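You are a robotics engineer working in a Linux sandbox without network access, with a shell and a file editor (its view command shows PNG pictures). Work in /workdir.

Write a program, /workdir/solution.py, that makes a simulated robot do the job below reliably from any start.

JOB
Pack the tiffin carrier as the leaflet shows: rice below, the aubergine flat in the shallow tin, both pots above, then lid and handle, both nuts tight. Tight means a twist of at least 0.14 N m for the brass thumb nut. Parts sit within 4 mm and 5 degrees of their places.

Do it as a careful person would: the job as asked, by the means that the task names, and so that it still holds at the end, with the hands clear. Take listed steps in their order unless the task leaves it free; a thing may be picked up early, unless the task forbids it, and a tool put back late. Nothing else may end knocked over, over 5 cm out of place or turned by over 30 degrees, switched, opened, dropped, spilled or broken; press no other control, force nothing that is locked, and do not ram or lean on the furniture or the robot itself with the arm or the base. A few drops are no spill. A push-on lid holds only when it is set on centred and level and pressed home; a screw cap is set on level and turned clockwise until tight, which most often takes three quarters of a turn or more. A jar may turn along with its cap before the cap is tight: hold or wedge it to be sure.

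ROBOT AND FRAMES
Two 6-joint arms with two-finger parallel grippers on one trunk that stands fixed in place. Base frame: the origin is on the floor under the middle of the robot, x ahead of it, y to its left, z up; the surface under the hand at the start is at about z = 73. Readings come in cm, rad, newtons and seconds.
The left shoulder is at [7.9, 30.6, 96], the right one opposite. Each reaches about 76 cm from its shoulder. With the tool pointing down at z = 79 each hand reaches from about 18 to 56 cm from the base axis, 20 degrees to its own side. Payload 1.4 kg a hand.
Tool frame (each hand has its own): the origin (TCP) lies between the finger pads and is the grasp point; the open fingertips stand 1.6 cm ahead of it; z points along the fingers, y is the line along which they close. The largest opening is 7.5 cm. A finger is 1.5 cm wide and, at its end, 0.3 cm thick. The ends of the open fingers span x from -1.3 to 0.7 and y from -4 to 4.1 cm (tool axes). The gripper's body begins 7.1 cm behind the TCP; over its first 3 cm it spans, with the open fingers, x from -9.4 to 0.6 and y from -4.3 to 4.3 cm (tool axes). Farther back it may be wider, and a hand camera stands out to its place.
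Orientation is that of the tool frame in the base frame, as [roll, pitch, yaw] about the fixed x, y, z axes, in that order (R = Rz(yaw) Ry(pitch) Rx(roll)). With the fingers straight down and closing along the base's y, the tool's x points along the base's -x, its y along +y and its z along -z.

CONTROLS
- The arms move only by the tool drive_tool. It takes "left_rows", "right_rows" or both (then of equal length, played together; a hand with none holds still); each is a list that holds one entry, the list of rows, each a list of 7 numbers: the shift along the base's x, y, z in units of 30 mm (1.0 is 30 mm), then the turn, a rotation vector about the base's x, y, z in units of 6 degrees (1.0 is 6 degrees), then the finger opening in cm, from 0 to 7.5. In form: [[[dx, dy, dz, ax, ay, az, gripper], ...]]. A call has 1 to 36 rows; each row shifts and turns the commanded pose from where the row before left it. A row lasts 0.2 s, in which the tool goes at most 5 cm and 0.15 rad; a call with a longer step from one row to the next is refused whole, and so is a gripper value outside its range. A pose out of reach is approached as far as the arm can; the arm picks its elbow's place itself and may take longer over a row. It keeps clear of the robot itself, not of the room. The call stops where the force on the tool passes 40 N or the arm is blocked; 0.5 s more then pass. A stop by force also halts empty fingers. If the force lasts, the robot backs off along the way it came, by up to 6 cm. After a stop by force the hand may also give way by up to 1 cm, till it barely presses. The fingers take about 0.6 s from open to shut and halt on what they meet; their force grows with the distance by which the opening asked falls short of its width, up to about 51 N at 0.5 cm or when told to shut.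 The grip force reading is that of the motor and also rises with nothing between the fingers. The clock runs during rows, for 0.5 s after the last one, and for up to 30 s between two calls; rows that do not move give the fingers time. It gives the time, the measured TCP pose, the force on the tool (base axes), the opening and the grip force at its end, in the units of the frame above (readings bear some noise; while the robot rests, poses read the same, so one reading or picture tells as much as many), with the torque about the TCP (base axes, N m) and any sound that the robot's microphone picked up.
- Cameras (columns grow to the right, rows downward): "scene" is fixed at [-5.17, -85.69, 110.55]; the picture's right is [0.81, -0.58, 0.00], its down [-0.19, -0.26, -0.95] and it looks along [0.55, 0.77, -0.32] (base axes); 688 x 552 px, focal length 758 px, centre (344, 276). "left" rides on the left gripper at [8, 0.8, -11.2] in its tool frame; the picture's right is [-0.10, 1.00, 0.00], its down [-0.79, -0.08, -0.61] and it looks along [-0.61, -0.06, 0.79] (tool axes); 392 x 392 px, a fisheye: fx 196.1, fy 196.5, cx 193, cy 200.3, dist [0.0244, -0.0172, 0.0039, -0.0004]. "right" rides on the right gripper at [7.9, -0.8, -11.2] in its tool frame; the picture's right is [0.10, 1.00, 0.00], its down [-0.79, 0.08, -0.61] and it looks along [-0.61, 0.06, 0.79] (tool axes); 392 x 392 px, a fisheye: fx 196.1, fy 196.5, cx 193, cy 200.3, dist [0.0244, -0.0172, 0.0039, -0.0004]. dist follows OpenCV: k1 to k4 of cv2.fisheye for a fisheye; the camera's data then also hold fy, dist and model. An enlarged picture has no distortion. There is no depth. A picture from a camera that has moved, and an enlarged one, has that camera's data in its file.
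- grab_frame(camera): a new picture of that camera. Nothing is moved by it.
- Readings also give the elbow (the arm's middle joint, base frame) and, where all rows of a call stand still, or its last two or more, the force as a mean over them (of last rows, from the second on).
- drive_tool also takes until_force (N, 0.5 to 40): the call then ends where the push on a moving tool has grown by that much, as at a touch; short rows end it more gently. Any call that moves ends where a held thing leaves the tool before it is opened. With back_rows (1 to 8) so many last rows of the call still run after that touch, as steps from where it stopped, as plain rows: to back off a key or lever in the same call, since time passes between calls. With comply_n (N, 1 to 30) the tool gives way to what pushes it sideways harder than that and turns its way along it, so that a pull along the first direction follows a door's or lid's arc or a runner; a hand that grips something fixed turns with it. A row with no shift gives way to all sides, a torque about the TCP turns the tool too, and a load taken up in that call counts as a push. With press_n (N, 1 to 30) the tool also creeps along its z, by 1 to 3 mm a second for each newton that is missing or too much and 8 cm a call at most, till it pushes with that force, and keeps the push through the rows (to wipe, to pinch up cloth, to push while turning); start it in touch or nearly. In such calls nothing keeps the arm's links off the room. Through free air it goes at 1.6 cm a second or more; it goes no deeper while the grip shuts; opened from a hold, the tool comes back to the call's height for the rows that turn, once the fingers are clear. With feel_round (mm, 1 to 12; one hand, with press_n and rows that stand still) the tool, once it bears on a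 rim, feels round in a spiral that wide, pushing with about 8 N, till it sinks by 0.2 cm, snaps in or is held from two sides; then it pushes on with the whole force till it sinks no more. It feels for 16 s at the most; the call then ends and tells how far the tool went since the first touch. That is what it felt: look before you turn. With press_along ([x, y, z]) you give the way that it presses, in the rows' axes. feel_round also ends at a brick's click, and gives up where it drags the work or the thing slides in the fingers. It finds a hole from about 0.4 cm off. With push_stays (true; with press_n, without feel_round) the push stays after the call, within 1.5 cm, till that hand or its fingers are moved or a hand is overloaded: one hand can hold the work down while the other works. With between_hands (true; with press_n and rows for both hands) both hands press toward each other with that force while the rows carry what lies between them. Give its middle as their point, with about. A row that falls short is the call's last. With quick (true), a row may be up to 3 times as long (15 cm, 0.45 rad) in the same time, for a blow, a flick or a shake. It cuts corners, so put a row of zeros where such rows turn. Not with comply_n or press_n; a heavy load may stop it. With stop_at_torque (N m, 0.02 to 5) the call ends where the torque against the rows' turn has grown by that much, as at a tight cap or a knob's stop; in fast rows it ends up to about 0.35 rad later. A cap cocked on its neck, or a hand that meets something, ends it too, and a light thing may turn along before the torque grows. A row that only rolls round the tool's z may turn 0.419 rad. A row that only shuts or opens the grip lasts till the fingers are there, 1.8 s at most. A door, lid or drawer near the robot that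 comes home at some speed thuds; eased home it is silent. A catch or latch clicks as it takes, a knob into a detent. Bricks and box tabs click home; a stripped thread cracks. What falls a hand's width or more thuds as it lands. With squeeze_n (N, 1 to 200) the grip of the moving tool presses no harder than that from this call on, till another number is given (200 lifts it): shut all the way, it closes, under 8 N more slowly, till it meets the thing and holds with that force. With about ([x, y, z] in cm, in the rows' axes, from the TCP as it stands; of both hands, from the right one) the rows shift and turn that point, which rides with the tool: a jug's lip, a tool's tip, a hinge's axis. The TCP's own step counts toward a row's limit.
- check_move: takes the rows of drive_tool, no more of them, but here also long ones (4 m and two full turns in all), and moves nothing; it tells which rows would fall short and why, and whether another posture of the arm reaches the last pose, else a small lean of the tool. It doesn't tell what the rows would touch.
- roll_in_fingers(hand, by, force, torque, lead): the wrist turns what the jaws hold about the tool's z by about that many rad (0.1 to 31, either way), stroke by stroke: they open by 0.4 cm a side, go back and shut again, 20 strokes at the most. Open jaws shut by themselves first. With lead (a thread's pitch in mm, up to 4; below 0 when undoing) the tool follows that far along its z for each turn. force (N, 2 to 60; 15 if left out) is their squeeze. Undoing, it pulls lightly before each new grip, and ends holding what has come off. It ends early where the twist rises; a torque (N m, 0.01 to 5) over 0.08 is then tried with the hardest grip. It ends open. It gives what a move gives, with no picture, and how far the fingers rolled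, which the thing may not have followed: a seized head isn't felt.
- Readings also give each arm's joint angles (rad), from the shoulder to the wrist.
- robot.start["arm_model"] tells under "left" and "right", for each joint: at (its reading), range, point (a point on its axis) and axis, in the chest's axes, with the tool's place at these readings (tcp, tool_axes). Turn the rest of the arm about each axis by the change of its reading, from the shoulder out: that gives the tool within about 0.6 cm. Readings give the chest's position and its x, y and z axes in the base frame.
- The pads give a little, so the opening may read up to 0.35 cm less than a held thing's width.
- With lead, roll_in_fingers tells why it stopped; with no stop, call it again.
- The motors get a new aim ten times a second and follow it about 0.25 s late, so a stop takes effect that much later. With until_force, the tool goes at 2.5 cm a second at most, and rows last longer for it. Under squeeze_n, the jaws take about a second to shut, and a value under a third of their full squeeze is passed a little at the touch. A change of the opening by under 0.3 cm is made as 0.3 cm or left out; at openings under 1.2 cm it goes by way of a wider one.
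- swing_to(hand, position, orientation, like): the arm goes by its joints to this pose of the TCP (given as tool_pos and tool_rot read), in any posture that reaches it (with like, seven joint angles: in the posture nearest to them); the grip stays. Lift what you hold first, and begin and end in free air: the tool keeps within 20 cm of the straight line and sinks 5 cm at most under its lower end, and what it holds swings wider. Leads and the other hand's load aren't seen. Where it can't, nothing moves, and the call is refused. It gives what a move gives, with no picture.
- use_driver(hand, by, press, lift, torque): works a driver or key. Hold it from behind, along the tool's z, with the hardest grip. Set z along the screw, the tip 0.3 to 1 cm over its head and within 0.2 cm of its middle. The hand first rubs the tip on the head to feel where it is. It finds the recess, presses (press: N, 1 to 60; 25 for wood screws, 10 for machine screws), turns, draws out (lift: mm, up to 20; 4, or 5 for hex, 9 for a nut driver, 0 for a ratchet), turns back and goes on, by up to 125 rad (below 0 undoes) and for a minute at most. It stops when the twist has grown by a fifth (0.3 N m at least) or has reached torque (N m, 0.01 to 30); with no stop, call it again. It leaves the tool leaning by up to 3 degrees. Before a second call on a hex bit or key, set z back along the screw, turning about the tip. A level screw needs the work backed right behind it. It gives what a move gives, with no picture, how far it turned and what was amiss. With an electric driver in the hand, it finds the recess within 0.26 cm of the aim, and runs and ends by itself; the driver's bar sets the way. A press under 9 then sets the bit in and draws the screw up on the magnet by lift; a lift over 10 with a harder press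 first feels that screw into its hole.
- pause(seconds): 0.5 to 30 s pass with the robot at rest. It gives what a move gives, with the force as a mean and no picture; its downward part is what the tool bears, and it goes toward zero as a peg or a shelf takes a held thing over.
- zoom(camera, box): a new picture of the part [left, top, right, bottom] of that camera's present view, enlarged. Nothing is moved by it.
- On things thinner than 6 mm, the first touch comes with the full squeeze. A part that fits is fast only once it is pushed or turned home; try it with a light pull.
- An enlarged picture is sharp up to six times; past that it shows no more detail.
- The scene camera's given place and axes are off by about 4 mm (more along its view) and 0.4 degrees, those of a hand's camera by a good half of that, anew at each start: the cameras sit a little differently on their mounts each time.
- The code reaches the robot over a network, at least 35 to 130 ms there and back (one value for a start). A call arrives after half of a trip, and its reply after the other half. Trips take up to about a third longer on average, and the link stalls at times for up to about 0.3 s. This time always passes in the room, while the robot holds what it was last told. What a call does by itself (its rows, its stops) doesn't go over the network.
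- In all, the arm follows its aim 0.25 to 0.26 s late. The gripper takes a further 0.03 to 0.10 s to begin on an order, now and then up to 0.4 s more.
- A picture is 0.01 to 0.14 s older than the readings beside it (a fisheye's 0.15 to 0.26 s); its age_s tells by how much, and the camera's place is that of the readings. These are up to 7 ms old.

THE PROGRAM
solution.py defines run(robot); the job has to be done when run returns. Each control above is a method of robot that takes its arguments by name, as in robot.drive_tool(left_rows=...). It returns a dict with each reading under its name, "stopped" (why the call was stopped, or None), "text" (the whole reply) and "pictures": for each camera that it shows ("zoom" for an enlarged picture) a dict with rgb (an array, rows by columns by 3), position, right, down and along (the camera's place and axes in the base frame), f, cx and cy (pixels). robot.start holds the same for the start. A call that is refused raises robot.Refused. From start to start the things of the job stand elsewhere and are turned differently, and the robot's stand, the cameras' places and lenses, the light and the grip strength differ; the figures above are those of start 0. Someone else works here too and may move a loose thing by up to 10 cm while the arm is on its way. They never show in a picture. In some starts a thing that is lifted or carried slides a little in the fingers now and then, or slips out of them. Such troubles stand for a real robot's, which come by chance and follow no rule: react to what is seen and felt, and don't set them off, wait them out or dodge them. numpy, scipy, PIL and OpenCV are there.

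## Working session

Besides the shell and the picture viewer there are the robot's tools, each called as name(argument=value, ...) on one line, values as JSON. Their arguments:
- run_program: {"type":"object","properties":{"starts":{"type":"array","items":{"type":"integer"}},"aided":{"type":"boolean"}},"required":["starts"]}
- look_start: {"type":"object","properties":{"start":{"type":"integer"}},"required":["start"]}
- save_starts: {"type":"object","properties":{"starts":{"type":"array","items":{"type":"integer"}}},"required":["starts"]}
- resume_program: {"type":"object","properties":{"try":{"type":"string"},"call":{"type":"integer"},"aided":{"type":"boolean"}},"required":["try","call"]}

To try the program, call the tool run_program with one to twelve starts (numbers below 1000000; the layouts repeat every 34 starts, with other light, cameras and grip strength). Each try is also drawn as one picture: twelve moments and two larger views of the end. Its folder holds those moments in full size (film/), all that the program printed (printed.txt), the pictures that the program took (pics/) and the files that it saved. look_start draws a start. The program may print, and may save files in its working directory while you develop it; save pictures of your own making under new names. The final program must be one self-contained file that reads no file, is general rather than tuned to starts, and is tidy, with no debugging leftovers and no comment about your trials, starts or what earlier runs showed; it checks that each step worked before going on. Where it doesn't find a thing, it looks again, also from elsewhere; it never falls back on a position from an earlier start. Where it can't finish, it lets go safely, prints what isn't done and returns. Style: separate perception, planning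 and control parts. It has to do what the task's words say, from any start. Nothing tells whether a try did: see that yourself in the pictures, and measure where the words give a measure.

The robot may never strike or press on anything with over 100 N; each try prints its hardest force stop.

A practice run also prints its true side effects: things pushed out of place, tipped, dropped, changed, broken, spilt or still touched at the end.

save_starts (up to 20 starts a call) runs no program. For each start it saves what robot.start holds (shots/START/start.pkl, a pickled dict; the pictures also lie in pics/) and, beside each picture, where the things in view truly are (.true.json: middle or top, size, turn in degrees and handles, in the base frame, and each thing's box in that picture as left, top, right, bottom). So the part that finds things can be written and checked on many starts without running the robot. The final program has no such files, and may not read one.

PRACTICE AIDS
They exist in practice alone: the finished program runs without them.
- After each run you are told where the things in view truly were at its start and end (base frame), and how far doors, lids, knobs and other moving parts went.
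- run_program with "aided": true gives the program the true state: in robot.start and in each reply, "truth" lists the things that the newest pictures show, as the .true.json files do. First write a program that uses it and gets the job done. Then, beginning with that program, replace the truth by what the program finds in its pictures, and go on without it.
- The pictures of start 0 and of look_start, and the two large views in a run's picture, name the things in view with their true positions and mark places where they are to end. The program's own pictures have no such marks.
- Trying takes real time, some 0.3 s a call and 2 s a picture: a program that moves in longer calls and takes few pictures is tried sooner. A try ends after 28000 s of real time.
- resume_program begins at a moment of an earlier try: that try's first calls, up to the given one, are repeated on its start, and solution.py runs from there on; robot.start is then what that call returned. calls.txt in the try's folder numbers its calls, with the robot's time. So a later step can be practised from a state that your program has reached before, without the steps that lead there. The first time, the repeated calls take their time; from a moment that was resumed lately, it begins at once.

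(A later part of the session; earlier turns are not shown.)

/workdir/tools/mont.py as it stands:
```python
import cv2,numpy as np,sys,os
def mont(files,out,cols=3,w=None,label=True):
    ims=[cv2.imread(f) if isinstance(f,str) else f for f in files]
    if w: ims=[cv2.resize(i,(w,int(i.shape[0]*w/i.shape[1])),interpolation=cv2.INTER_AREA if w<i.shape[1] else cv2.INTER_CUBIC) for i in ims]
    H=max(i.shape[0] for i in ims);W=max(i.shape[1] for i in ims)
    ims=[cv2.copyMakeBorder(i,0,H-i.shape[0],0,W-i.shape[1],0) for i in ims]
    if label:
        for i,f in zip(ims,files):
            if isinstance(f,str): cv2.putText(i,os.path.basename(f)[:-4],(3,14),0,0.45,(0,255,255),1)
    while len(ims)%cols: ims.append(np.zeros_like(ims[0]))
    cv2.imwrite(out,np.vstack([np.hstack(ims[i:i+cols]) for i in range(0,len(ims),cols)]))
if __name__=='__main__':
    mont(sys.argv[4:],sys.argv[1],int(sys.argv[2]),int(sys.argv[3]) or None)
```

View /tmp/m.png

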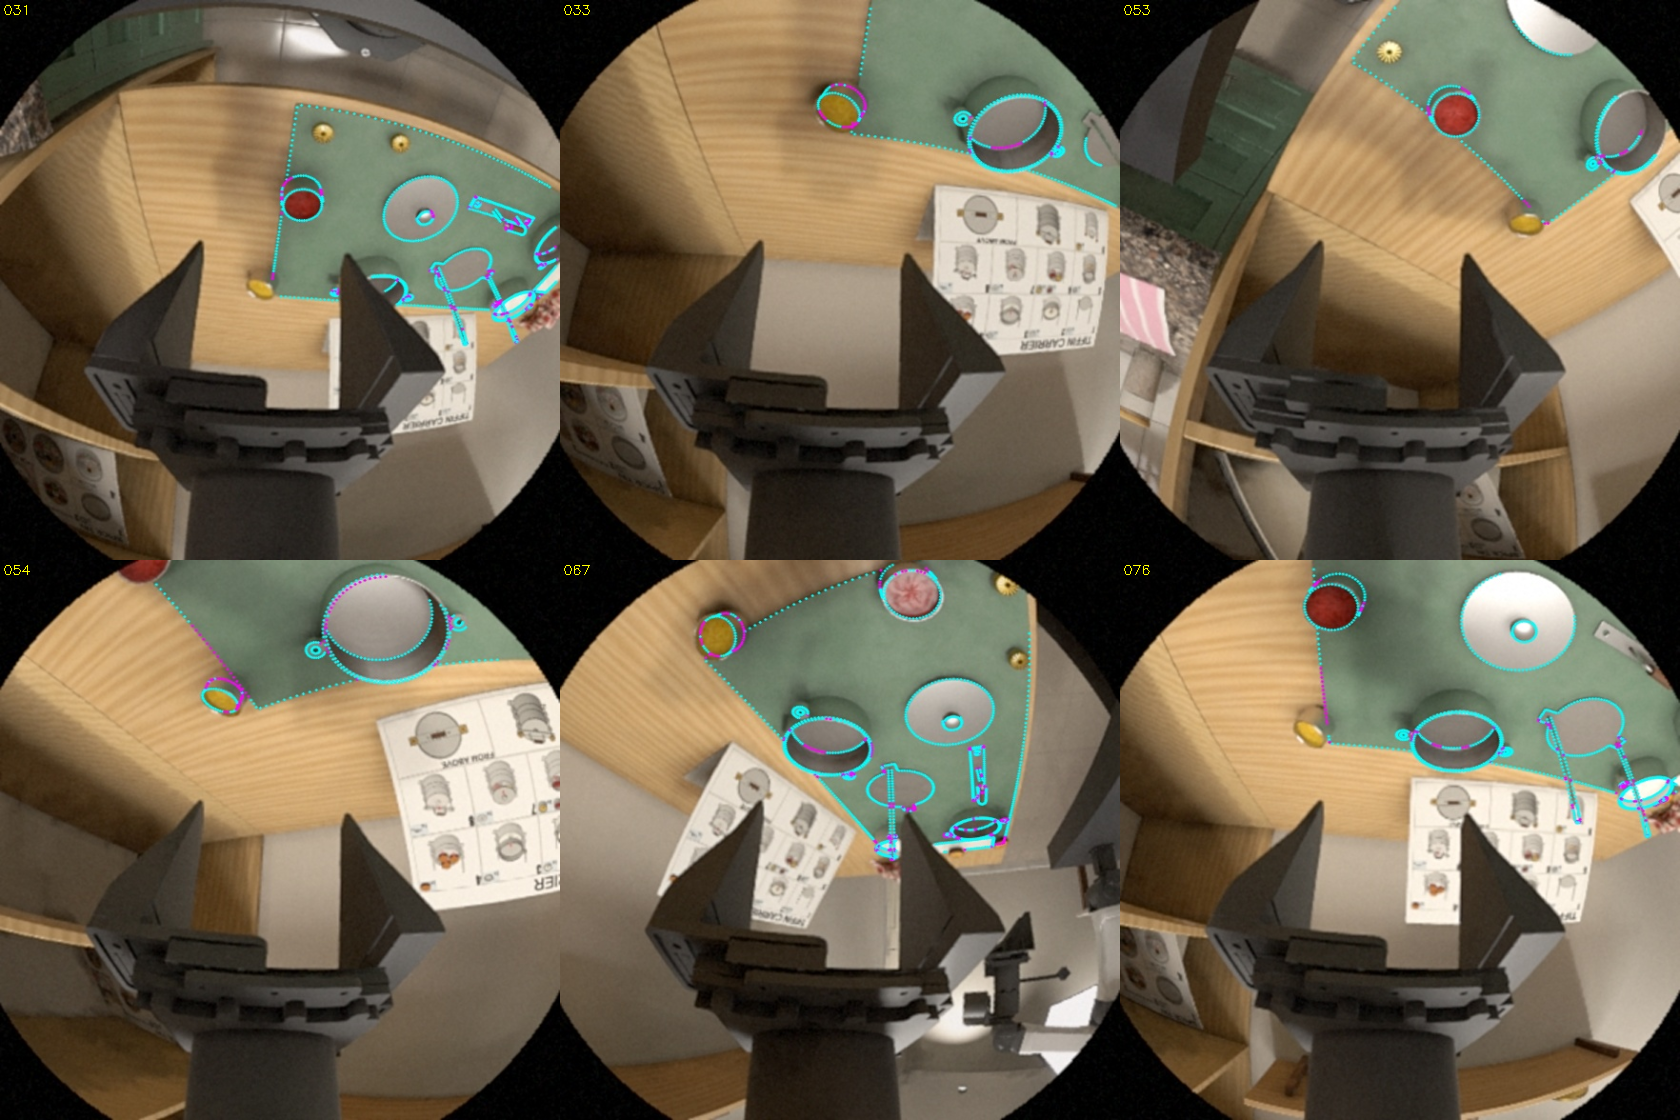

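```bash
cd /workdir; grep -n "PROBE" runs/018_start73/log.txt; W=330 tools/lg 018 73 560 760 | cut -c1-330
```

```text
528:[c510 p229 t598 w1265 u66] PROBE tip 38

[c560 p256] discover left | missing ['bar']; went left [52. 46. 99.5] hd30 ln32 room0.57 off [.35 .03]
[c563 p258] discover left | missing ['bar']; went left [26. 28. 99.5] hd-70 ln45 room0.15 off [.26 .02]; went right [28. -10. 99.5] hd60 ln15 room0.39 off [.53 .03]
[c568 p261] discover right | missing ['bar']; went right [52. -10. 99.5] hd30 ln32 room0.45 off [.57 .02]
[c570 p262] discover right | missing ['bar']; went right [40. -22. 99.5] hd30 ln32 room0.74 off [.39 .02]
[c573 p264] discover right | missing ['bar']; went right [28. -34. 99.5] hd-0 ln15 room0.37 off [.65 .03]
[c581 p271] discover right | missing ['bar']; went right [52. -34. 99.5] hd0 ln32 room0.68 off [.63 .01]
[c583 p272] discover right | missing ['bar']; went right [26. -22. 99.5] hd73 ln55 room0.40 off [.63 .02]; went left [40. 22. 99.5] hd30 ln32 room0.54 off [.42 .02]
[c588 p275] discover left bar [40.5 28.5 75.] t97 err[.6 -.3 -.1] T97 | missing []
[c588 p275] PICK handle left [38.9 29.3 75.9] hd58 ln0 room0.94 cost9.6; open3.5; went left [38.9 29.3 80.4] hd58 ln0 room0.79 off [.36 .02]; s(0.5) .31/1.2
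[c592 p277] confirm bar [40.4 28.5 75.6] t107 err[.5 -.3 .5] T97; s(0.5) .95/11.6 .18/0.8
[c595 p279] confirm bar [40.1 28.5 76.] t119 err[.2 -.3 .9] T97
[c595 p279] SETBACK the handle has moved
[c595 p279] STEP g []
[c595 p279] PICK handle left [38.3 29.3 76.3] hd59 ln9 room0.61 cost10.4; open2.9; went left [37.3 29.9 80.8] hd59 ln9 room0.62 off [.18 .02]; s(0.5) .16/1.1
[c599 p281] confirm bar [40.2 28.7 75.9] t127 err[.3 -.1 .8] T97; s(0.5) 1.31/8.6 .26/1.1
[c602 p283] confirm bar [41.3 28.2 74.4] t140 err[1.4 -.6 -.7] T97
[c602 p283] SETBACK the handle has moved
[c602 p283] STEP g []; HOOK KeyError(None)
[c602 p283] SETBACK no grip suits the handle
[c602 p283] STEP g []; went left [34. 28. 99.5] hd0 ln32 room0.69 off [.57 .03]
[c607 p286] discover left | missing ['bar']; went left [40. 34. 99.5] hd-0 ln32 room0.73 off [.36 .02]
[c611 p289] discover left | missing ['bar']; went left [28. 22. 99.5] hd-30 ln15 room0.35 off [.2 .03]
[c617 p294] discover left | missing ['bar']; went left [52. 22. 99.5] hd0 ln32 room0.63 off [.35 .02]
[c620 p296] discover left | missing ['bar']; went left [40. 10. 99.5] hd-30 ln32 room0.73 off [.51 .03]
[c623 p298] discover left | missing ['bar']; went left [28. 46. 99.5] hd30 ln32 room0.67 off [.31 .01]
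[c628 p302] discover left | missing ['bar']; went left [52. 46. 99.5] hd30 ln32 room0.56 off [.53 .03]
[c632 p305] discover left | missing ['bar']; went left [26. 28. 99.5] hd-70 ln45 room0.15 off [.31 .03]; went right [28. -10. 99.5] hd60 ln15 room0.39 off [.48 .03]
[c638 p309] discover right | missing ['bar']; went right [52. -10. 99.5] hd30 ln32 room0.45 off [.47 .01]
[c640 p310] discover right | missing ['bar']; went right [40. -22. 99.5] hd30 ln32 room0.73 off [.21 .02]
[c642 p311] discover right | missing ['bar']; went right [28. -34. 99.5] hd-0 ln15 room0.37 off [.53 .03]
[c649 p317] discover right | missing ['bar']; went right [52. -34. 99.5] hd0 ln32 room0.67 off [.48 .01]
[c651 p318] discover right | missing ['bar']; went right [26. -22. 99.5] hd73 ln55 room0.39 off [.47 .02]; went left [40. 22. 99.5] hd30 ln15 room0.27 off [.45 .03]
[c656 p321] discover left bar [40.4 28.6 75.] t97 err[.5 -.2 -.1] T97 | missing []
[c656 p321] PICK handle left [38.9 29.3 75.8] hd59 ln0 room0.94 cost9.7; open3.5; went left [38.9 29.3 80.3] hd59 ln0 room0.79 off [.56 .02]; s(0.5) .55/1.2 .04/1.3
[c661 p323] confirm bar [40.3 28.5 75.6] t107 err[.4 -.3 .5] T97; s(0.5) .82/11.4 .32/0.8
[c664 p325] confirm bar [40.2 28.7 75.8] t118 err[.3 -.1 .7] T97
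[c664 p325] SETBACK the handle has moved
[c664 p325] STEP g []
[c664 p325] PICK handle left [38.4 29.4 76.1] hd59 ln10 room0.61 cost31.3; open2.9; went left [37.4 30. 80.6] hd59 ln10 room0.62 off [.25 .02]; s(0.5) .23/1.1
[c668 p327] confirm bar [40.2 29. 75.7] t127 err[.3 .2 .6] T97; s(0.5) 1.37/9.1 .21/1.5 .24/0.7
[c672 p329] confirm bar [40.5 29.2 75.4] t139 err[.6 .4 .3] T97
[c672 p329] SETBACK the handle has moved
[c672 p329] STEP g []; HOOK KeyError(None)
[c672 p329] SETBACK no grip suits the handle
[c672 p329] STEP g []; went left [34. 28. 99.5] hd0 ln32 room0.69 off [.32 .02]
[c677 p332] discover left | missing ['bar']; went left [40. 34. 99.5] hd-0 ln32 room0.73 off [.47 .02]
[c682 p336] discover left | missing ['bar']; went left [28. 22. 99.5] hd-30 ln15 room0.35 off [.56 .02]
[c688 p341] discover left | missing ['bar']; went left [52. 22. 99.5] hd0 ln32 room0.63 off [.43 .02]
[c691 p343] discover left | missing ['bar']; went left [28. 46. 99.5] hd30 ln15 room0.37 off [.4 .03]
[c700 p351] discover left | missing ['bar']; went left [40. 10. 99.5] hd-30 ln32 room0.73 off [.21 .02]
[c703 p353] discover left | missing ['bar']; went left [52. 46. 99.5] hd30 ln32 room0.55 off [.59 .03]
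[c706 p355] discover left | missing ['bar']; went left [26. 28. 99.5] hd-70 ln45 room0.16 off [.35 .03]; went right [28. -10. 99.5] hd60 ln15 room0.39 off [.41 .03]
[c711 p358] discover right | missing ['bar']; went right [52. -10. 99.5] hd30 ln32 room0.44 off [.42 .01]
[c713 p359] discover right | missing ['bar']; went right [40. -22. 99.5] hd30 ln32 room0.73 off [.27 .03]
[c716 p361] discover right | missing ['bar']; went right [28. -34. 99.5] hd-0 ln15 room0.37 off [.49 .03]
[c723 p367] discover right | missing ['bar']; went right [52. -34. 99.5] hd0 ln32 room0.67 off [.51 .02]
[c725 p368] discover right | missing ['bar']; went right [26. -22. 99.5] hd73 ln55 room0.39 off [.51 .01]; went left [40. 34. 99.5] hd-30 ln15 room0.29 off [.28 .03]
[c733 p374] discover left | missing ['bar']; went left [40. 28. 99.5] hd60 ln32 room0.32 off [.19 .03]
[c736 p376] discover left bar [40.2 28.7 75.] t97 err[.3 -.1 -.1] T97 | missing []
[c736 p376] PICK handle left [38.6 29.4 75.8] hd59 ln0 room0.94 cost9.7; open3.5; went left [38.6 29.4 80.3] hd59 ln0 room0.79 off [.43 .02]; s(0.5) .43/1.4 .04/0.2
[c741 p378] confirm bar [40.1 28.9 76.2] t108 err[.2 .1 1.1] T97
[c741 p378] SETBACK the handle has moved
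[c741 p378] SETBACK the handle has moved
[c741 p378] STEP <lambda> []
[c741 p378] STEP g []; went left [26. 28. 99.5] hd-70 ln45 room0.16 off [.42 .02]
[c747 p382] discover left bar [24.3 11.2 77.1] t5 err[-15.6 -17.6 2.] T97 | missing []
[c747 p382] END
```

```bash
cd /workdir; cat src/42_grips.py src/44_plan.py
```

```text
# =============================================================================
# Planning: grips, and the room that a hand needs
# =============================================================================

OPEN = 7.5
ROOMY = 2.0  # more clearance than this is of no further use
BRUSH = 20.0  # cost of a move that leaves no clearance
LEANS = (0, 11, -11, 22, -22, 33, -30, 44)
SLOPE_LEANS = (*LEANS, 56, 68, -43, -56)  # for things that may hang over an edge


class Grips:
    """The ways to hold a shape, as tool poses in its frame.

    `poses[turn, kind]` runs over the turns that leave the shape looking the
    same. Each of `spots` is (pose, cost) of the top of what the fingers pinch;
    they go `depth` below it. They open to between `narrow` and `wide`.
    """

    def __init__(self, shape, width, squeeze, depth, spots, offset=0.2, slack=1.4, leans=LEANS):
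        self.width, self.squeeze, self.depth = width, squeeze, depth
        self.narrow, self.wide = width + slack, min(width + 2.0, OPEN)
        tip, *corners, _ = FINGER[0]
        kinds, costs = [], []
        for (spot, cost), lean in itertools.product(spots, np.radians(leans)):
            tool = hand_pose((0, 0, 0), 0, lean) @ pose((offset, 0, depth / 2 - tip))
            lowest = carry(tool, [(x, 0, tip) for x in corners])[:, 2].min()
            kinds.append(spot @ raised(tool, -depth - min(lowest, -0.2)))
            costs.append(cost + 3 * lean ** 2)
        turns = np.linspace(0, 2 * np.pi, shape.symmetry or 24, endpoint=False)
        self.poses = np.array([turned(yaw) for yaw in turns])[:, None] @ np.array(kinds)
        self.costs = np.array(costs)


def on_top(height):
    return [(pose(EZ * height), 0.0)]


def wall_grips(tin, depth):
    wall = pose((0, (TIN_RADIUS + TIN_BORE) / 2, tin.height))
    return Grips(tin, 0.25, 200, depth,
                 [(turned(aside) @ wall @ turned(flip), 1.5 * abs(aside))
                  for aside in np.radians([0, 12, -12, 26, -26, 45, -45, 62, -62]) for flip in (0, np.pi)], 0.4)


GRIPS = {
    FRAME: Grips(FRAME, 0.6, 200, 4.0, [(at_rod(1, ROD_HEIGHT) @ turned(yaw), 5 * np.cos(yaw) ** 2)
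                                        for yaw in np.arange(0, 2 * np.pi, 15 * DEG)], 0.6),
    RICE_TIN: wall_grips(RICE_TIN, 1.4),
    SHALLOW_TIN: wall_grips(SHALLOW_TIN, 2.0),
    DEEP_TIN: wall_grips(DEEP_TIN, 2.2),
    ROUND: Grips(ROUND, 4.75, 3.5, 1.35, on_top(1.7), slack=0.7, leans=(*SLOPE_LEANS, 90)),
    **{pot: Grips(pot, 5.6, 15, 1.9, on_top(3.37), slack=0.7, leans=SLOPE_LEANS) for pot in (DAL_POT, CHUTNEY_POT)},
    LID: Grips(LID, 2.6, 25, 1.3, on_top(2.43)),
    BAR: Grips(BAR, 1.5, 30, 2.0, [(pose(EZ * 4.2, rot(EX * roll)) @ pose(EZ * (1.5 if abs(roll) > 1 else 0.8)),
                                    4 * abs(roll)) for roll in np.radians([0, 15, -15, 30, -30, 86, -86, 97, -97])]),
    NUT: Grips(NUT, 2.5, 20, 1.15, on_top(1.6), 0.1, leans=(*SLOPE_LEANS, 90, -90, 150, -136, 180)),
}


@cache
def hand_balls(opening):
    """Centres in the tool's frame and radii of balls that fill the gripper.

    They grow with the distance from the fingertips, as the doubt about them does.
    """
    sections = np.array(FINGER[::-1]).T
    balls = []
    for z in (1.42, 1.0, 0.55, 0.1, -0.4, -0.9, -1.5, -2.2, -3.0, -3.9, -4.8, -5.8):
        back, front, thick = (np.interp(z, sections[0], values) for values in sections[1:])
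        balls += [(x, end * (opening + thick) / 2, z, thick / 2) for end in ENDS
                  for x in np.linspace(back + thick / 2, front - thick / 2, 3 if z > -1 else 5)]
    balls += [(x, y, -7.7, 1.1) for x in np.linspace(-8.3, -0.5, 5) for y in np.linspace(-3.4, 3.4, 4)]
    balls += [(-4.4, 0, z, 3.2) for z in (-11, -14, -17, -20)]
    balls += [(x, 0, -12.8, 0.7) for x in (0.5, 2.5, 4.5, 6.5)] + [(8.8, 0, -12.5, 2.3)]
    balls = np.array(balls)
    return balls[:, :3], balls[:, 3] + 0.03 * np.linalg.norm(balls[:, [0, 2]] - (0, 1.5), axis=1)


def arm_balls(hand, tools, opening):
    """Centres and radii of balls that fill a hand and its wrist at some tool poses."""
    centres, radii = hand_balls(round(opening, 1))
    _, axes, points = hand.linkage.solve(tools)
    wrist = np.stack([points[..., 4, :] - 4.5 * axes[..., 4, :], points[..., 3, :]], -2)
    centres = centres @ np.swapaxes(tools[..., :3, :3], -1, -2) + tools[..., None, :3, 3]
    return np.concatenate([centres, wrist], -2), np.r_[radii, 4.2, 4.5]


def clearance(centres, radii, shape, place):
    """How far each set of balls stays from a shape at some place."""
    points = carry(inverse(place), centres)
    radii = np.broadcast_to(radii, points.shape[:-1])
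    gaps = np.full(radii.shape, ROOMY)
    near = ((np.hypot(points[..., 0], points[..., 1]) < shape.radius + radii + ROOMY)
            & (points[..., 2] < shape.height + radii + ROOMY))
    if near.any():
        gaps[near] = np.minimum(shape.distance(points[near]) - radii[near], ROOMY)
    return gaps.min(-1)


def tightness(room, least, scale):
    """A cost that grows as some room runs out."""
    return np.where(room > least, scale / np.maximum(room, least), np.inf)


def reach_costs(hand, tools):
    return tightness(hand.room(tools), 0.05, 0.15)


def backed(tools, rise):
    """Tool poses, lifted by one height or many along the way by which a hand comes down.

    That way leans off the robot's stand, and ends square to the line along which the fingers close.
    """
    rise = np.asarray(rise, float)[..., None]
    off_stand, closing = 0.6 * ramp(tools[..., :1, 3], STAND_X + 6, STAND_X + 3) * EX, tools[..., :3, 1]
    level = closing * (1, 1, 0) / (1 - closing[..., 2:] ** 2).clip(0.1)
    aside = -level * ((EZ + off_stand) * closing).sum(-1, keepdims=True)
    shift = EZ * rise + off_stand * rise.clip(max=8) + aside * rise.clip(max=3)
    return tools + (shift @ np.eye(3, 4))[..., None] * (0, 0, 0, 1)


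def clearance_costs(hand, tools, rise, opening, obstacles):
    """Brushing against something is dear, but not ruled out."""
    balls = arm_balls(hand, backed(tools[..., None, :, :], np.linspace(0, rise, 1 + int(rise / 4))), opening)
    room = np.array([clearance(*balls, *obstacle).min(-1) for obstacle in obstacles])
    brushing = np.where(room > -0.35, BRUSH + 40 * (0.06 - room).clip(0), np.inf)
    return (np.minimum(tightness(room, 0.06, 0.35), brushing) - 0.35 / ROOMY).sum(0)


def descent_costs(hand, tools, rise, opening, obstacles):
    """The cost of coming down by `rise` to each of some tool poses."""
    costs = np.maximum(reach_costs(hand, tools), reach_costs(hand, backed(tools, rise)))
    within = np.isfinite(costs)
    costs[within] += clearance_costs(hand, tools[within], rise, opening, obstacles)
    return costs


# =============================================================================
# Planning: who takes a thing how, where it goes, and by which way
# =============================================================================

APPROACH = 4.5  # height from which a hand comes down on a loose thing
OVER_RODS = ROD_HEIGHT + 1.2
DETOUR = 4.0  # cost of setting a thing down on the way
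TOPPLED = 65 * DEG
STROKE = 7  # steps of 15 degrees through which a hand turns a nut
ON_BOARD = ((*-BOARD_HALF, BOARD_HEIGHT), BOARD_HALF)  # corners in the board's frame
BESIDE_BOARD = ((-18, -54, 0), (18, -39.5))

Move = namedtuple('Move', 'cost hand grip goal')
NO_MOVE = Move(np.inf, None, None, None)


def cheapest(moves):
    return min(moves, key=lambda move: move.cost, default=NO_MOVE)


def with_stroke(costs):
    """For each upright grip on a nut, the worst cost on a clockwise stroke from there."""
    worst = np.max([np.roll(costs, step, -2) for step in range(STROKE + 1)], axis=0)
    worst[..., 1:] = np.inf
    return worst


def shunning(hand, body, tools):
    """A cost for each of some grips that is like one that has failed."""
    return sum(3.0 * (abs(tools - failed)[..., :3, :3].max((-2, -1)) < 0.35) * (apart(tools, failed) < 3)
               for by, failed in body.failed_grips if by is hand)


def heading(hand, tool):
    """A hand's yaw, counted without the jump at half a turn."""
    out = hand.linkage.solve(tool)[0][0]
    return out + wrap(np.arctan2(-tool[0, 1], tool[1, 1]) - out)


def leg(hand, start, end):
    """Poses along a straight line."""
    swing = heading(hand, end) - heading(hand, start)
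    unswung = pose(end[:3, 3], rot(-EZ * swing) @ end[:3, :3])
    distance, angle = gap(start, unswung)
    path = []
    for share in np.linspace(0, 1, 2 + int(max(distance / 1.5, (abs(swing) + angle) / 0.12))):
        step = between(start, unswung, share)
        path.append(pose(step[:3, 3], rot(EZ * swing * share) @ step[:3, :3]))


def drawn_in(hand, tool):
    """A pose, brought toward the shoulder if that puts it in easy reach."""
    inward = unit((hand.linkage.base - tool[:3, 3]) * (1, 1, 0))
    options = np.array([pose(inward * way) @ tool for way in (0, 2, 4, -3, 7, -6, 10, 14, 18)])
    return options[np.minimum(hand.room(options), 0.1).argmax()]


def elbow_room(shape, spots, others):
    """Seen from above, how far a shape at each of some spots is from some other placed shapes."""
    def cells(points):
        return np.round((points[..., :2] + (0, 90)) / CELL).astype(np.int32).clip(0, 599)

    free = np.ones((600, 600), np.uint8)
    for other, place in others:
        cv2.fillConvexPoly(free, cv2.convexHull(cells(carry(place, other.skin()))), 0)
    room = CELL * cv2.distanceTransform(free, cv2.DIST_L2, 5).clip(max=99)
    points = np.vstack([np.unique((shape.skin() * (2, 2, 0)).round(), axis=0) / 2, shape.face, shape.middle])
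    under = cells(np.swapaxes(spots @ np.c_[points, np.ones(len(points))].T, 1, 2))
    return room[under[..., 1], under[..., 0]].min(1)


class Planner:
    """Weighs reach and clearance on what the estimate holds; it moves nothing."""

    def __init__(self, estimate, carrier):
        self.estimate, self.carrier = estimate, carrier
        self.rests = {hand: hand_pose((27, 30 * SIDES[hand.side], 100)) for hand in estimate.hands}

    def obstacles(self, hand=None, without=()):
        """What a hand has to keep clear of while the other one rests."""
        found = [(body.shape, body.pose) for body in self.estimate.things
                 if body not in without and body.parent not in self.rests]
        found += [(hand_shape(OPEN), rest) for other, rest in self.rests.items() if hand not in (other, None)]
        if self.estimate.board.known:
            found.append((FURNITURE, self.estimate.board.pose))
        return found + [(STAND, np.eye(4))] + [(SHOULDER, pose(each.linkage.base)) for each in self.rests]

    def pick_costs(self, hand, body, place=None, without=()):
        """The cost of each grip on a thing where it is, or would be."""
        place, grips = body.pose if place is None else place, GRIPS[body.kind]
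        tools = place @ grips.poses
        cameras = (backed(tools[..., None, :, :], (2.2, APPROACH)) @ hand.mount)[..., :3, 3]
        blind = sum(STAND.hides(place[:3, 3] - EX * reach, cameras.reshape(-1, 3), 0.5)
                    for reach in np.linspace(0, min(body.shape.radius, 3), 3)).reshape(cameras.shape[:3]).mean(-1)
        obstacles = self.obstacles(hand, [body, *without]) + [(body.shape, place)]
        return (descent_costs(hand, tools, APPROACH, grips.narrow, obstacles) + grips.costs + blind
                + 4 * tools[..., 2, 1] ** 2 + shunning(hand, body, tools))

    def packing(self, hand, body, goal, place=None):
        """A hand's best way to take a thing straight to its place in the carrier."""
        grips = GRIPS[body.kind]
        costs = descent_costs(hand, self.carrier.pose @ goal @ grips.poses, OVER_RODS - goal[2, 3],
                              grips.narrow, self.obstacles(hand, [body]))
        return self.paired(hand, grips, self.pick_costs(hand, body, place), costs, goal)

    def reseating(self, hand, body, goal):
        """A hand's best way to put right, without turning it, a thing that sits badly in the carrier."""
        grips, yaw = GRIPS[body.kind], yaw_of(levelled(inverse(self.carrier.pose) @ body.pose))
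        goal = goal @ turned(np.pi * round(yaw / np.pi) if body.shape.symmetry else yaw)
        costs = grips.costs + shunning(hand, body, body.pose @ grips.poses) + sum(
            descent_costs(hand, place @ grips.poses, OVER_RODS - goal[2, 3], grips.narrow, self.obstacles(hand, [body]))
            for place in (body.pose, self.carrier.pose @ goal))
        return Move(costs.min(), hand, grips.poses.reshape(-1, 4, 4)[costs.argmin()], goal)

    def stroke(self, hand, nut):
        """A hand's best stroke on a nut; the move's grip is where it begins, its goal the angle."""
        grips, obstacles = GRIPS[NUT], self.obstacles(hand, [nut])
        pinches = grips.poses[:, 0] @ pose(0.2 * EX)  # keeps the fingers' backs off the handle
        tools = raised(nut.pose, ROD_HEIGHT - NUT_HOME - nut.local[2, 3]) @ pinches
        shut, opened = (descent_costs(hand, tools, 2.5, opening, obstacles) for opening in (grips.width, grips.wide))
        worst = np.maximum.accumulate([np.roll(shut, step) for step in range(14)])[1:]
        ends = np.maximum(opened, [np.roll(opened, step) for step in range(1, 14)])
        angles = np.arange(1, 14) * 15 * DEG
        total = worst + ends + 12 / angles[:, None]
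        length, first = np.unravel_index(total.argmin(), total.shape)
        return Move(total.min(), hand, pinches[first], angles[length])

    def opening(self, hand, body, tool):
        """The opening that leaves the fingers as clear of a thing as of what stands round it."""
        grips, obstacles = GRIPS[body.kind], self.obstacles(hand, [body])

        def gaps(opening):
            centres, radii = arm_balls(hand, backed(tool, (0, 1.5, 3)), opening)
            return np.min([clearance(centres[..., None, :], radii[:, None], *other) for other in obstacles], axis=0)

        shut = gaps(grips.width) - 0.1
        return next((opening for opening in np.arange(grips.wide, grips.narrow, -0.1)
                     if (gaps(opening) > shut.clip(max=0.4 * (opening - grips.width))).all()), grips.narrow)

    def roomiest(self, shape, goal):
        """The place near the leaflet's where a thing keeps best clear of a tin's wall and of what it holds."""
        if shape not in (ROUND, DAL_POT, CHUTNEY_POT):
            return goal
        shifts = strip(*[np.linspace(-0.6, 0.6, 31)] * 2, 0)
        room = self.carrier.shape.distance(carry(goal, ring(shape.radius, 1.0, 48)) + shifts[:, None]).min(1)
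        enough = TIN_BORE - shape.radius - apart(goal, np.eye(4))
        return pose(shifts[(room.clip(max=enough) - 0.05 * np.linalg.norm(shifts, axis=1)).argmax()]) @ goal

    @staticmethod
    def paired(hand, grips, taking, leaving, goal):
        """The grip that suits both ends; the thing may arrive turned by its symmetry."""
        total = taking.min(0) + leaving.min(0)
        kind = total.argmin()
        first, last = (grips.poses[costs[:, kind].argmin(), kind] for costs in (taking, leaving))
        return Move(total[kind], hand, first, goal @ last @ inverse(first))

    def spots(self, shape, step, areas):
        """Poses in which a shape stands wholly on one of some level areas."""
        found = []
        for (low, high), turn in itertools.product(areas, range(6 if shape.symmetry else 1)):
            half = carry(turned(turn * np.pi / 6), shape.face).max(0) + 1.0
            xs, ys = (np.arange(low[k] + half[k], high[k] - half[k], step) for k in (0, 1))
            found += [upright(x, y, low[2], turn * np.pi / 6) for x in xs for y in ys]
        return self.estimate.board.pose @ np.array(found)

    def setting_down(self, hand, body, spots, taking):
        grips, obstacles = GRIPS[body.kind], self.obstacles(hand, [body])
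        return [self.paired(hand, grips, taking,
                            descent_costs(hand, spot @ grips.poses, APPROACH, grips.narrow, obstacles), spot)
                for spot in spots]

    def parking_spots(self, body, kept_free=None):
        """Some free spots on the board, in easy reach first."""
        spots = self.spots(body.shape, 1.5, [ON_BOARD, BESIDE_BOARD])
        low = [(other.shape, other.pose) for other in self.estimate.things if other not in (body, self.estimate.board)]
        tall = [(FRAME, self.carrier.pose if kept_free is None else kept_free)] if body is not self.carrier else []
        room = np.minimum(elbow_room(body.shape, spots, low), elbow_room(body.shape, spots, tall) - 1.5)
        far = np.sort([apart(spots, pose(hand.linkage.base)) for hand in self.estimate.hands], axis=0)
        costs = (tightness(room, 0.8, 4.0) + (far[0] - 38).clip(0) / 3 + (far[1] - 40).clip(0, 15) / 4
                 + (24 + body.shape.radius - spots[:, 0, 3]).clip(0) / 3)
        chosen = []
        for _ in range(14 if body.shape.symmetry else 7):
            if np.isfinite(costs.min()):
                chosen.append(spots[costs.argmin()])
                costs[(apart(spots, chosen[-1]) < 7) & (abs(spots[:, :3, 0] @ chosen[-1][:3, 0]) > 0.8)] = np.inf
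        return chosen

    def parking(self, body, goal, kept_free=None):
        """The best way to set a thing down where it can be packed from; the cost is that of both moves."""
        spots, moves = self.parking_spots(body, kept_free), []
        for hand in self.estimate.hands:
            taking = self.pick_costs(hand, body)
            if np.isfinite(taking.min()):
                moves += self.setting_down(hand, body, spots, taking)
        best = NO_MOVE
        for move in sorted(moves, key=lambda move: move.cost):
            if move.cost + 1.5 < best.cost:
                onward = min(self.packing(hand, body, goal, move.goal).cost if kept_free is None
                             else self.pick_costs(hand, body, move.goal).min() for hand in self.estimate.hands)
                best = cheapest([best, move._replace(cost=move.cost + onward)])
        return best

    def righting(self, body):
        """The best way to set down a thing that cannot be stood level in one move.

        It is left at a slant from which it rights itself, or else where there is room to tip it further.
        """
        tilt, moves = tilt_of(body.pose), []
        spots = [spot @ turned(yaw) for spot in self.parking_spots(body) for yaw in np.arange(12) * np.pi / 6]
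        slants = (tilt - np.radians([73, 60, 0])).clip(0) if tilt > TOPPLED else (12 * DEG, 24 * DEG)
        for (extra, slant), hand in itertools.product(zip((0, 3 * DETOUR, 6 * DETOUR), slants), self.estimate.hands):
            tipped, taking = pose(rotation=rot(EX * slant)), self.pick_costs(hand, body)
            tipped = raised(tipped, -carry(tipped, body.shape.skin())[:, 2].min())
            if spots and taking.min() + extra < cheapest(moves).cost:
                moves += self.setting_down(hand, body, spots @ tipped, taking + extra)
        return cheapest(moves)

    def refuge(self, hand, body):
        """Where a hand can set down what it holds, as it holds it."""
        turns = np.array([turned(yaw) for yaw in np.arange(12) * np.pi / 6])
        spots = (np.array(self.parking_spots(body))[:, None] @ turns).reshape(-1, 4, 4)
        costs = descent_costs(hand, spots @ inverse(body.local), APPROACH, GRIPS[body.kind].narrow, self.obstacles(hand))
        return spots[costs.argmin()]

    def site_costs(self, sites, body, goal, stack):
        """For each site of the frame: the cost of packing a part, and how much the frame is in its way."""
        grips, frame, rise = GRIPS[body.kind], self.carrier.pose, OVER_RODS - goal[2, 3]
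        packing, taken = np.full(len(sites), 50.0), []
        for hand in self.estimate.hands:
            taking = self.pick_costs(hand, body, without=[self.carrier])
            leaving = clearance_costs(hand, frame @ goal @ grips.poses, 0, grips.narrow, [(stack, frame)])
            usable = leaving + grips.costs < 4
            leaving = np.where(usable, leaving, np.inf) + np.zeros((len(sites), 1, 1))
            leaving[:, usable] += [reach_costs(hand, raised(site @ goal, rise) @ grips.poses[usable]) for site in sites]
            leaving = (with_stroke(leaving) if body.shape is NUT else leaving).min(1)
            packing = np.minimum(packing, (leaving + np.minimum(taking.min(0), grips.costs + DETOUR + 1)).min(1))
            taken += [(cost, hand, grip) for cost, grip in zip(taking.ravel(), grips.poses.reshape(-1, 4, 4))]
        taken.sort(key=lambda option: option[0])
        hindrance = np.full(len(sites), np.inf if np.isfinite(taken[0][0]) else 0.0)
        for cost, hand, grip in taken[:12]:
            centres, radii = arm_balls(hand, body.pose @ grip, grips.narrow)
            centres = (centres - sites[:, None, :3, 3]) @ sites[:, :3, :3]
            if np.isfinite(cost):
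                hindrance = np.minimum(hindrance, cost - taken[0][0] - 0.5
                                       + tightness(clearance(centres, radii + 0.7, PACKED, np.eye(4)), 0.1, 1.0))
        return packing, hindrance + tightness(elbow_room(FRAME, sites, [(body.shape, body.pose)]), 1.4, 2.0)

    def site(self, parts):
        """Where and which way round the frame is best packed, and what is in the way there."""
        spots = self.spots(FRAME, 2.5, [ON_BOARD])
        spots = spots[(spots[:, 0, 3] > 30) & (spots[:, 0, 3] < 45) & (abs(spots[:, 1, 3]) < 15)]
        sites = np.array([spot @ turned(yaw) for spot in (self.carrier.pose, *spots) for yaw in (0, np.pi)])
        stack, in_way = self.carrier.shape, {}
        costs = (np.arange(len(sites)) > 1) * (DETOUR if stack is FRAME else 6 * DETOUR)
        for body, goal in parts:
            packing, hindrance = self.site_costs(sites, body, goal, stack)
            costs += packing + hindrance.clip(max=DETOUR + 1)
            in_way[body] = hindrance > DETOUR + 1
            stack = stack.joined(body.shape, goal)
        choice = costs.argmin()
        return sites[choice], [body for body in in_way if in_way[body][choice] and choice > 1]

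    def route(self, hand, end):
        """The shortest clear way to a pose: up, across and down."""
        start, load, obstacles = hand.pose, self.estimate.load(hand), self.obstacles(hand)
        skin = carry(load.local, load.shape.skin()) if load else np.zeros((0, 3))

        def gaps(path):
            centres, radii = arm_balls(hand, path, hand.opening)
            centres = np.hstack([centres, skin @ np.swapaxes(path[:, :3, :3], 1, 2) + path[:, None, :3, 3]])
            return np.array([clearance(centres, np.pad(radii, (0, len(skin))), *other) for other in obstacles])

        at_ends = gaps(np.array([start, end])).T[..., None].clip(max=0.5) - 0.2
        least_room = min(0.03, hand.room(start) - 0.02, hand.room(end) - 0.02)

        def risk(path):
            # Near its ends, a way need not be much clearer than they are.
            wanted = np.minimum(*(clear + 0.3 * apart(path, place) + 2 * abs(path - place)[:, :3, :3].max((1, 2))
                                  for clear, place in zip(at_ends, (start, end)))).clip(max=1.6)
            return 60 * (wanted - gaps(path)).max().clip(0) + 2000 * (least_room - hand.room(path)).max().clip(0)

        def length(path):
            return np.linalg.norm(np.diff(path[:, :3, 3], axis=0), axis=1).sum()

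        def climbs(place):
            legs = [leg(hand, place, drawn_in(hand, backed(place, rise)) if rise else place)
                    for rise in (0, 2.5, 5, 8, 12, 16, 21) if place[2, 3] + rise < 104 or not rise]
            return [(length(path) + risk(path), path) for path in legs]

        options = []
        for (up_cost, up), (down_cost, down) in itertools.product(climbs(start), climbs(end)):
            across = leg(hand, up[-1], down[-1])
            side = unit(np.cross(EZ, (down[-1] - up[-1])[:3, 3]))
            inward = unit((hand.linkage.base - across[len(across) // 2, :3, 3]) * (1, 1, 0))
            for bend in (0 * side, 7 * side, -7 * side, 6 * inward, 13 * inward, -6 * inward):
                bent = across.copy()
                bent[:, :3, 3] += np.outer(np.sin(np.linspace(0, np.pi, len(bent))), bend)
                options.append((up_cost + down_cost + length(bent), up, bent, down[::-1]))
        best_cost, best = np.inf, None
        for cost, up, across, down in sorted(options, key=lambda option: option[0]):
            if cost < best_cost and (total := cost + risk(across)) < best_cost:
                best_cost, best = total, np.vstack([up, across, down])
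        return best if best_cost < length(best) + 80 else None

    def lookouts(self, hand, target):
        """Poses high over the table from which a hand's camera sees a point, the best first."""
        tools = np.array([hand_pose((x, y * SIDES[hand.side], 99.5), yaw * DEG, lean * DEG)
                          for x in range(22, 53, 6) for y in range(4, 50, 6)
                          for yaw in range(-90, 91, 30) for lean in (-15, 0, 15, 32)])
        cameras = tools @ hand.mount
        seen = (np.linalg.inv(tools) @ np.r_[target, 1])[:, :3]
        sight = seen - hand.mount[:3, 3]
        costs = (tightness(hand.room(tools), 0.12, 0.1) + ((np.linalg.norm(sight, axis=1) - 34) / 8) ** 2
                 + 8 * (1 - unit(sight) @ unit(EZ - 0.25 * EX))
                 + 5 * hand_shape(OPEN).hides(hand.mount[:3, 3], seen, 1.5)
                 + 5 * STAND.hides(target, cameras[:, :3, 3], 1.5))
        order = np.argsort(costs)[:150]
        tools, costs = tools[order], costs[order]
        costs += 10 * clearance_costs(hand, tools, 0, OPEN, self.obstacles(hand))
        found = []
        for _ in range(3):
            if np.isfinite(costs.min()):
                found.append(tools[costs.argmin()])
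                costs[apart(tools @ hand.mount, found[-1] @ hand.mount) < 14] = np.inf
        return found

    def watch(self, site):
        """Lets each resting hand look at the tops of the rods from the side."""
        for hand in self.rests:
            spots = np.array([(x, y * SIDES[hand.side], 99.5) for x in range(26, 56, 3) for y in range(16, 46, 3)])
            tools = np.array([hand_pose(spot, np.arctan2(*(site[:3, 3] - spot)[1::-1]), lean * DEG)
                              for spot in spots for lean in (35, 45, 55)])
            sight = unit((np.linalg.inv(tools) @ site @ (0, 0, ROD_HEIGHT + 2, 1))[:, :3] - hand.mount[:3, 3])
            costs = (tightness(hand.room(tools), 0.12, 0.1) + ((apart(tools, site) - 30) / 3) ** 2
                     + 10 * (-0.4 - sight[:, 0]).clip(0))
            self.rests[hand] = tools[costs.argmin()]
```

```bash
cd /workdir; W=330 tools/lg 018 73 505 562 | cut -c1-260; grep "  p2[5-7][0-9] " runs/018_start73/log.txt | grep bar | cut -c1-150; python3 tools/mont.py /tmp/m.png 4 440 runs/018_start73/dbg/{242,244,246,274,275,276,277,279}.jpg
```

```text
[c505 p226] release lid rel [.02 -.07 12.55] ax[.5 .3] y-74.3 ; open4.6
[c510 p229] obs lid rel [.07 -.03 12.61] ax[.1 .3] y-74.4 TRUE [.13 -.12 12.45] t0 y15.0 F[34.2, 5.9, 82.8] -119.0 0
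[c510 p229] DONE lid
[c510 p229] STEP pack ['bar']
[c510 p229] PROBE tip 38
[c510 p229] PICK handle left [28.7 24.5 78.8] hd-90 ln0 room0.64 cost0.8; open3.5; went right [26. -22. 99.5] hd73 ln55 room0.40 off [.3 .02]; went left [28.7 24.5 83.3] hd-90 ln0 room0.71 off [.49 .02]; s(0.5) .47/1.4 .15/0.2
[c518 p232] confirm bar [28.8 24.3 76.7] t0 err[.5 -.3 .] T0; s(0.5) .87/0.4 .32/0.3
[c521 p234] confirm bar [28.8 24.4 76.7] t0 err[.5 -.2 -.] T0; s(0.15) .40/0.4 .12/0.4; s(0.08) .10/0.7 .04/0.6; grip left .0 -> 1.44 27.1
[c526 p234] SET DOWN handle [43.56 26.42 74.81]; went left [41. 27.6 80.4] hd60 ln-0 room0.63 off [.52 .03]
[c529 p236] obs bar [41.5 27.2 78.5] t36 err[.5 -.3 .1] T36; s(0.25) .89/2.5 .17/0.4
[c531 p236] release bar [42.4 27.2 76.8] t39 err[1.4 -.3 -1.6] T36; open3.5; went left [34. 28. 99.5] hd0 ln32 room0.69 off [.24 .01]
[c537 p238] discover left | missing ['bar']; went left [40. 34. 99.5] hd-0 ln32 room0.73 off [.43 .02]
[c542 p242] discover left | missing ['bar']; went left [28. 22. 99.5] hd-30 ln15 room0.35 off [.64 .03]
[c548 p247] discover left | missing ['bar']; went left [52. 22. 99.5] hd0 ln32 room0.63 off [.45 .02]
[c552 p250] discover left | missing ['bar']; went left [40. 10. 99.5] hd-30 ln32 room0.73 off [.35 .03]
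[c555 p252] discover left | missing ['bar']; went left [28. 46. 99.5] hd30 ln32 room0.67 off [.23 .01]
[c560 p256] discover left | missing ['bar']; went left [52. 46. 99.5] hd30 ln32 room0.57 off [.35 .03]
    p250 ?bar! 13v100p62 
    p252 ?bar 45v100p100 
    p254 ?bar! 36v100p43 ?bar! 28s10v100p58 
    p255 ?bar! 39v100p100 
    p256 ?bar! 36v100p94 
    p258 ?bar! 32v100p100 
    p261 ?bar 45v100p89 
    p264 ?bar! 37s15v59p70 
    p266 ?bar 47v100p98 ?bar! 24v70p40 
    p267 ?bar 47v100p100 
    p268 ?bar 49v100p100 
    p269 ?bar! 29s9v100p84 
    p270 ?bar! 25v100p97 
    p271 ?bar! 34s9v98p63 
    p275 ?bar 63v100p56 
    p276 boar 84 bar 65 plat 68 
    p277 ~bar 66v71p99 
    p278 boar 88 bar 58 plat 77 
    p279 ~bar 64v67p100 
```

View /tmp/m.png

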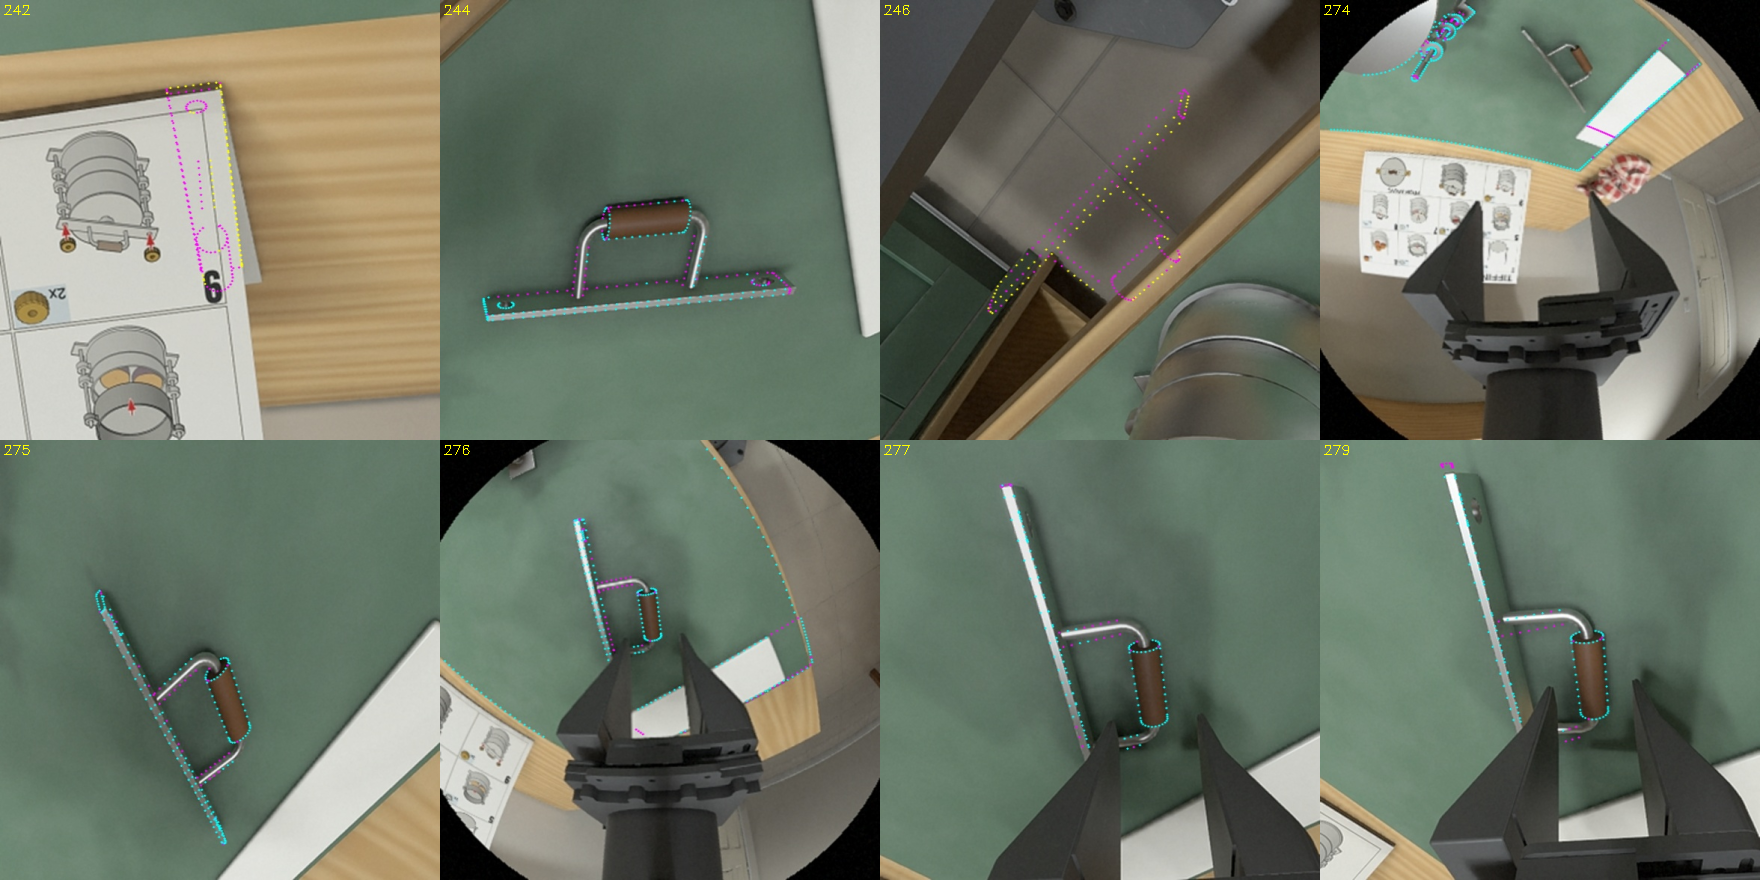

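```bash
cd /workdir; for s in 70 77 87 89 91 95; do echo == $s; grep -n "SETBACK\|STOPPED\|SHORT\|SOUND" runs/018_start$s/log.txt | grep -v "torque\|twist" | cut -c1-190; done
```

```text
== 70
757:[c697 p303 t908 w1848 u92] SETBACK the nut is not to be seen in the fingers
== 77
357:[c326 p154 t396 w812 u47] SETBACK the deep tin has moved
467:[c436 p199 t527 w1080 u59] STOPPED drive_tool stopped in row 7 (right hand): the held thing left the tool; the commanded pose is now the measured one
468:[c436 p199 t527 w1080 u59] SETBACK stopped in row 7 (right hand): the held thing left the tool; the commanded pose is now the measured one
643:[c602 p271 t724 w1505 u82] SHORT (row 29: joint 6 at its end (1 is at the shoulder); short by 1.2 cm and 0.087 rad)
644:[c602 p271 t724 w1505 u82] SETBACK the arm fell short
699:[c647 p293 t773 w1613 u88] SOUND ['heard: thud']
704:[c651 p296 t775 w1621 u89] SETBACK the nut does not sit right
884:[c836 p352 t1078 w2272 u118] STOPPED drive_tool stopped in row 12 (right hand): it sank and bears again, or is held from two sides; the commanded pose is now the measured one
== 87
272:[c261 p122 t312 w657 u41] SETBACK the aubergine round has moved
== 89
328:[c317 p143 t392 w772 u46] SETBACK the fingers missed the aubergine round
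337:[c323 p145 t402 w788 u49] SETBACK the aubergine round is not where it was
843:[c821 p344 t1060 w2180 u103] STOPPED drive_tool stopped in row 12 (right hand): it sank and bears again, or is held from two sides; the commanded pose is now the measured one
== 91
705:[c721 p286 t888 w1835 u82] SETBACK the nut is not where it was
== 95
181:[c162 p81 t218 w422 u31] SETBACK the shallow tin has moved
654:[c632 p286 t799 w1675 u81] STOPPED drive_tool stopped in row 12 (right hand): it sank and bears again, or is held from two sides; the commanded pose is now the measured one
```

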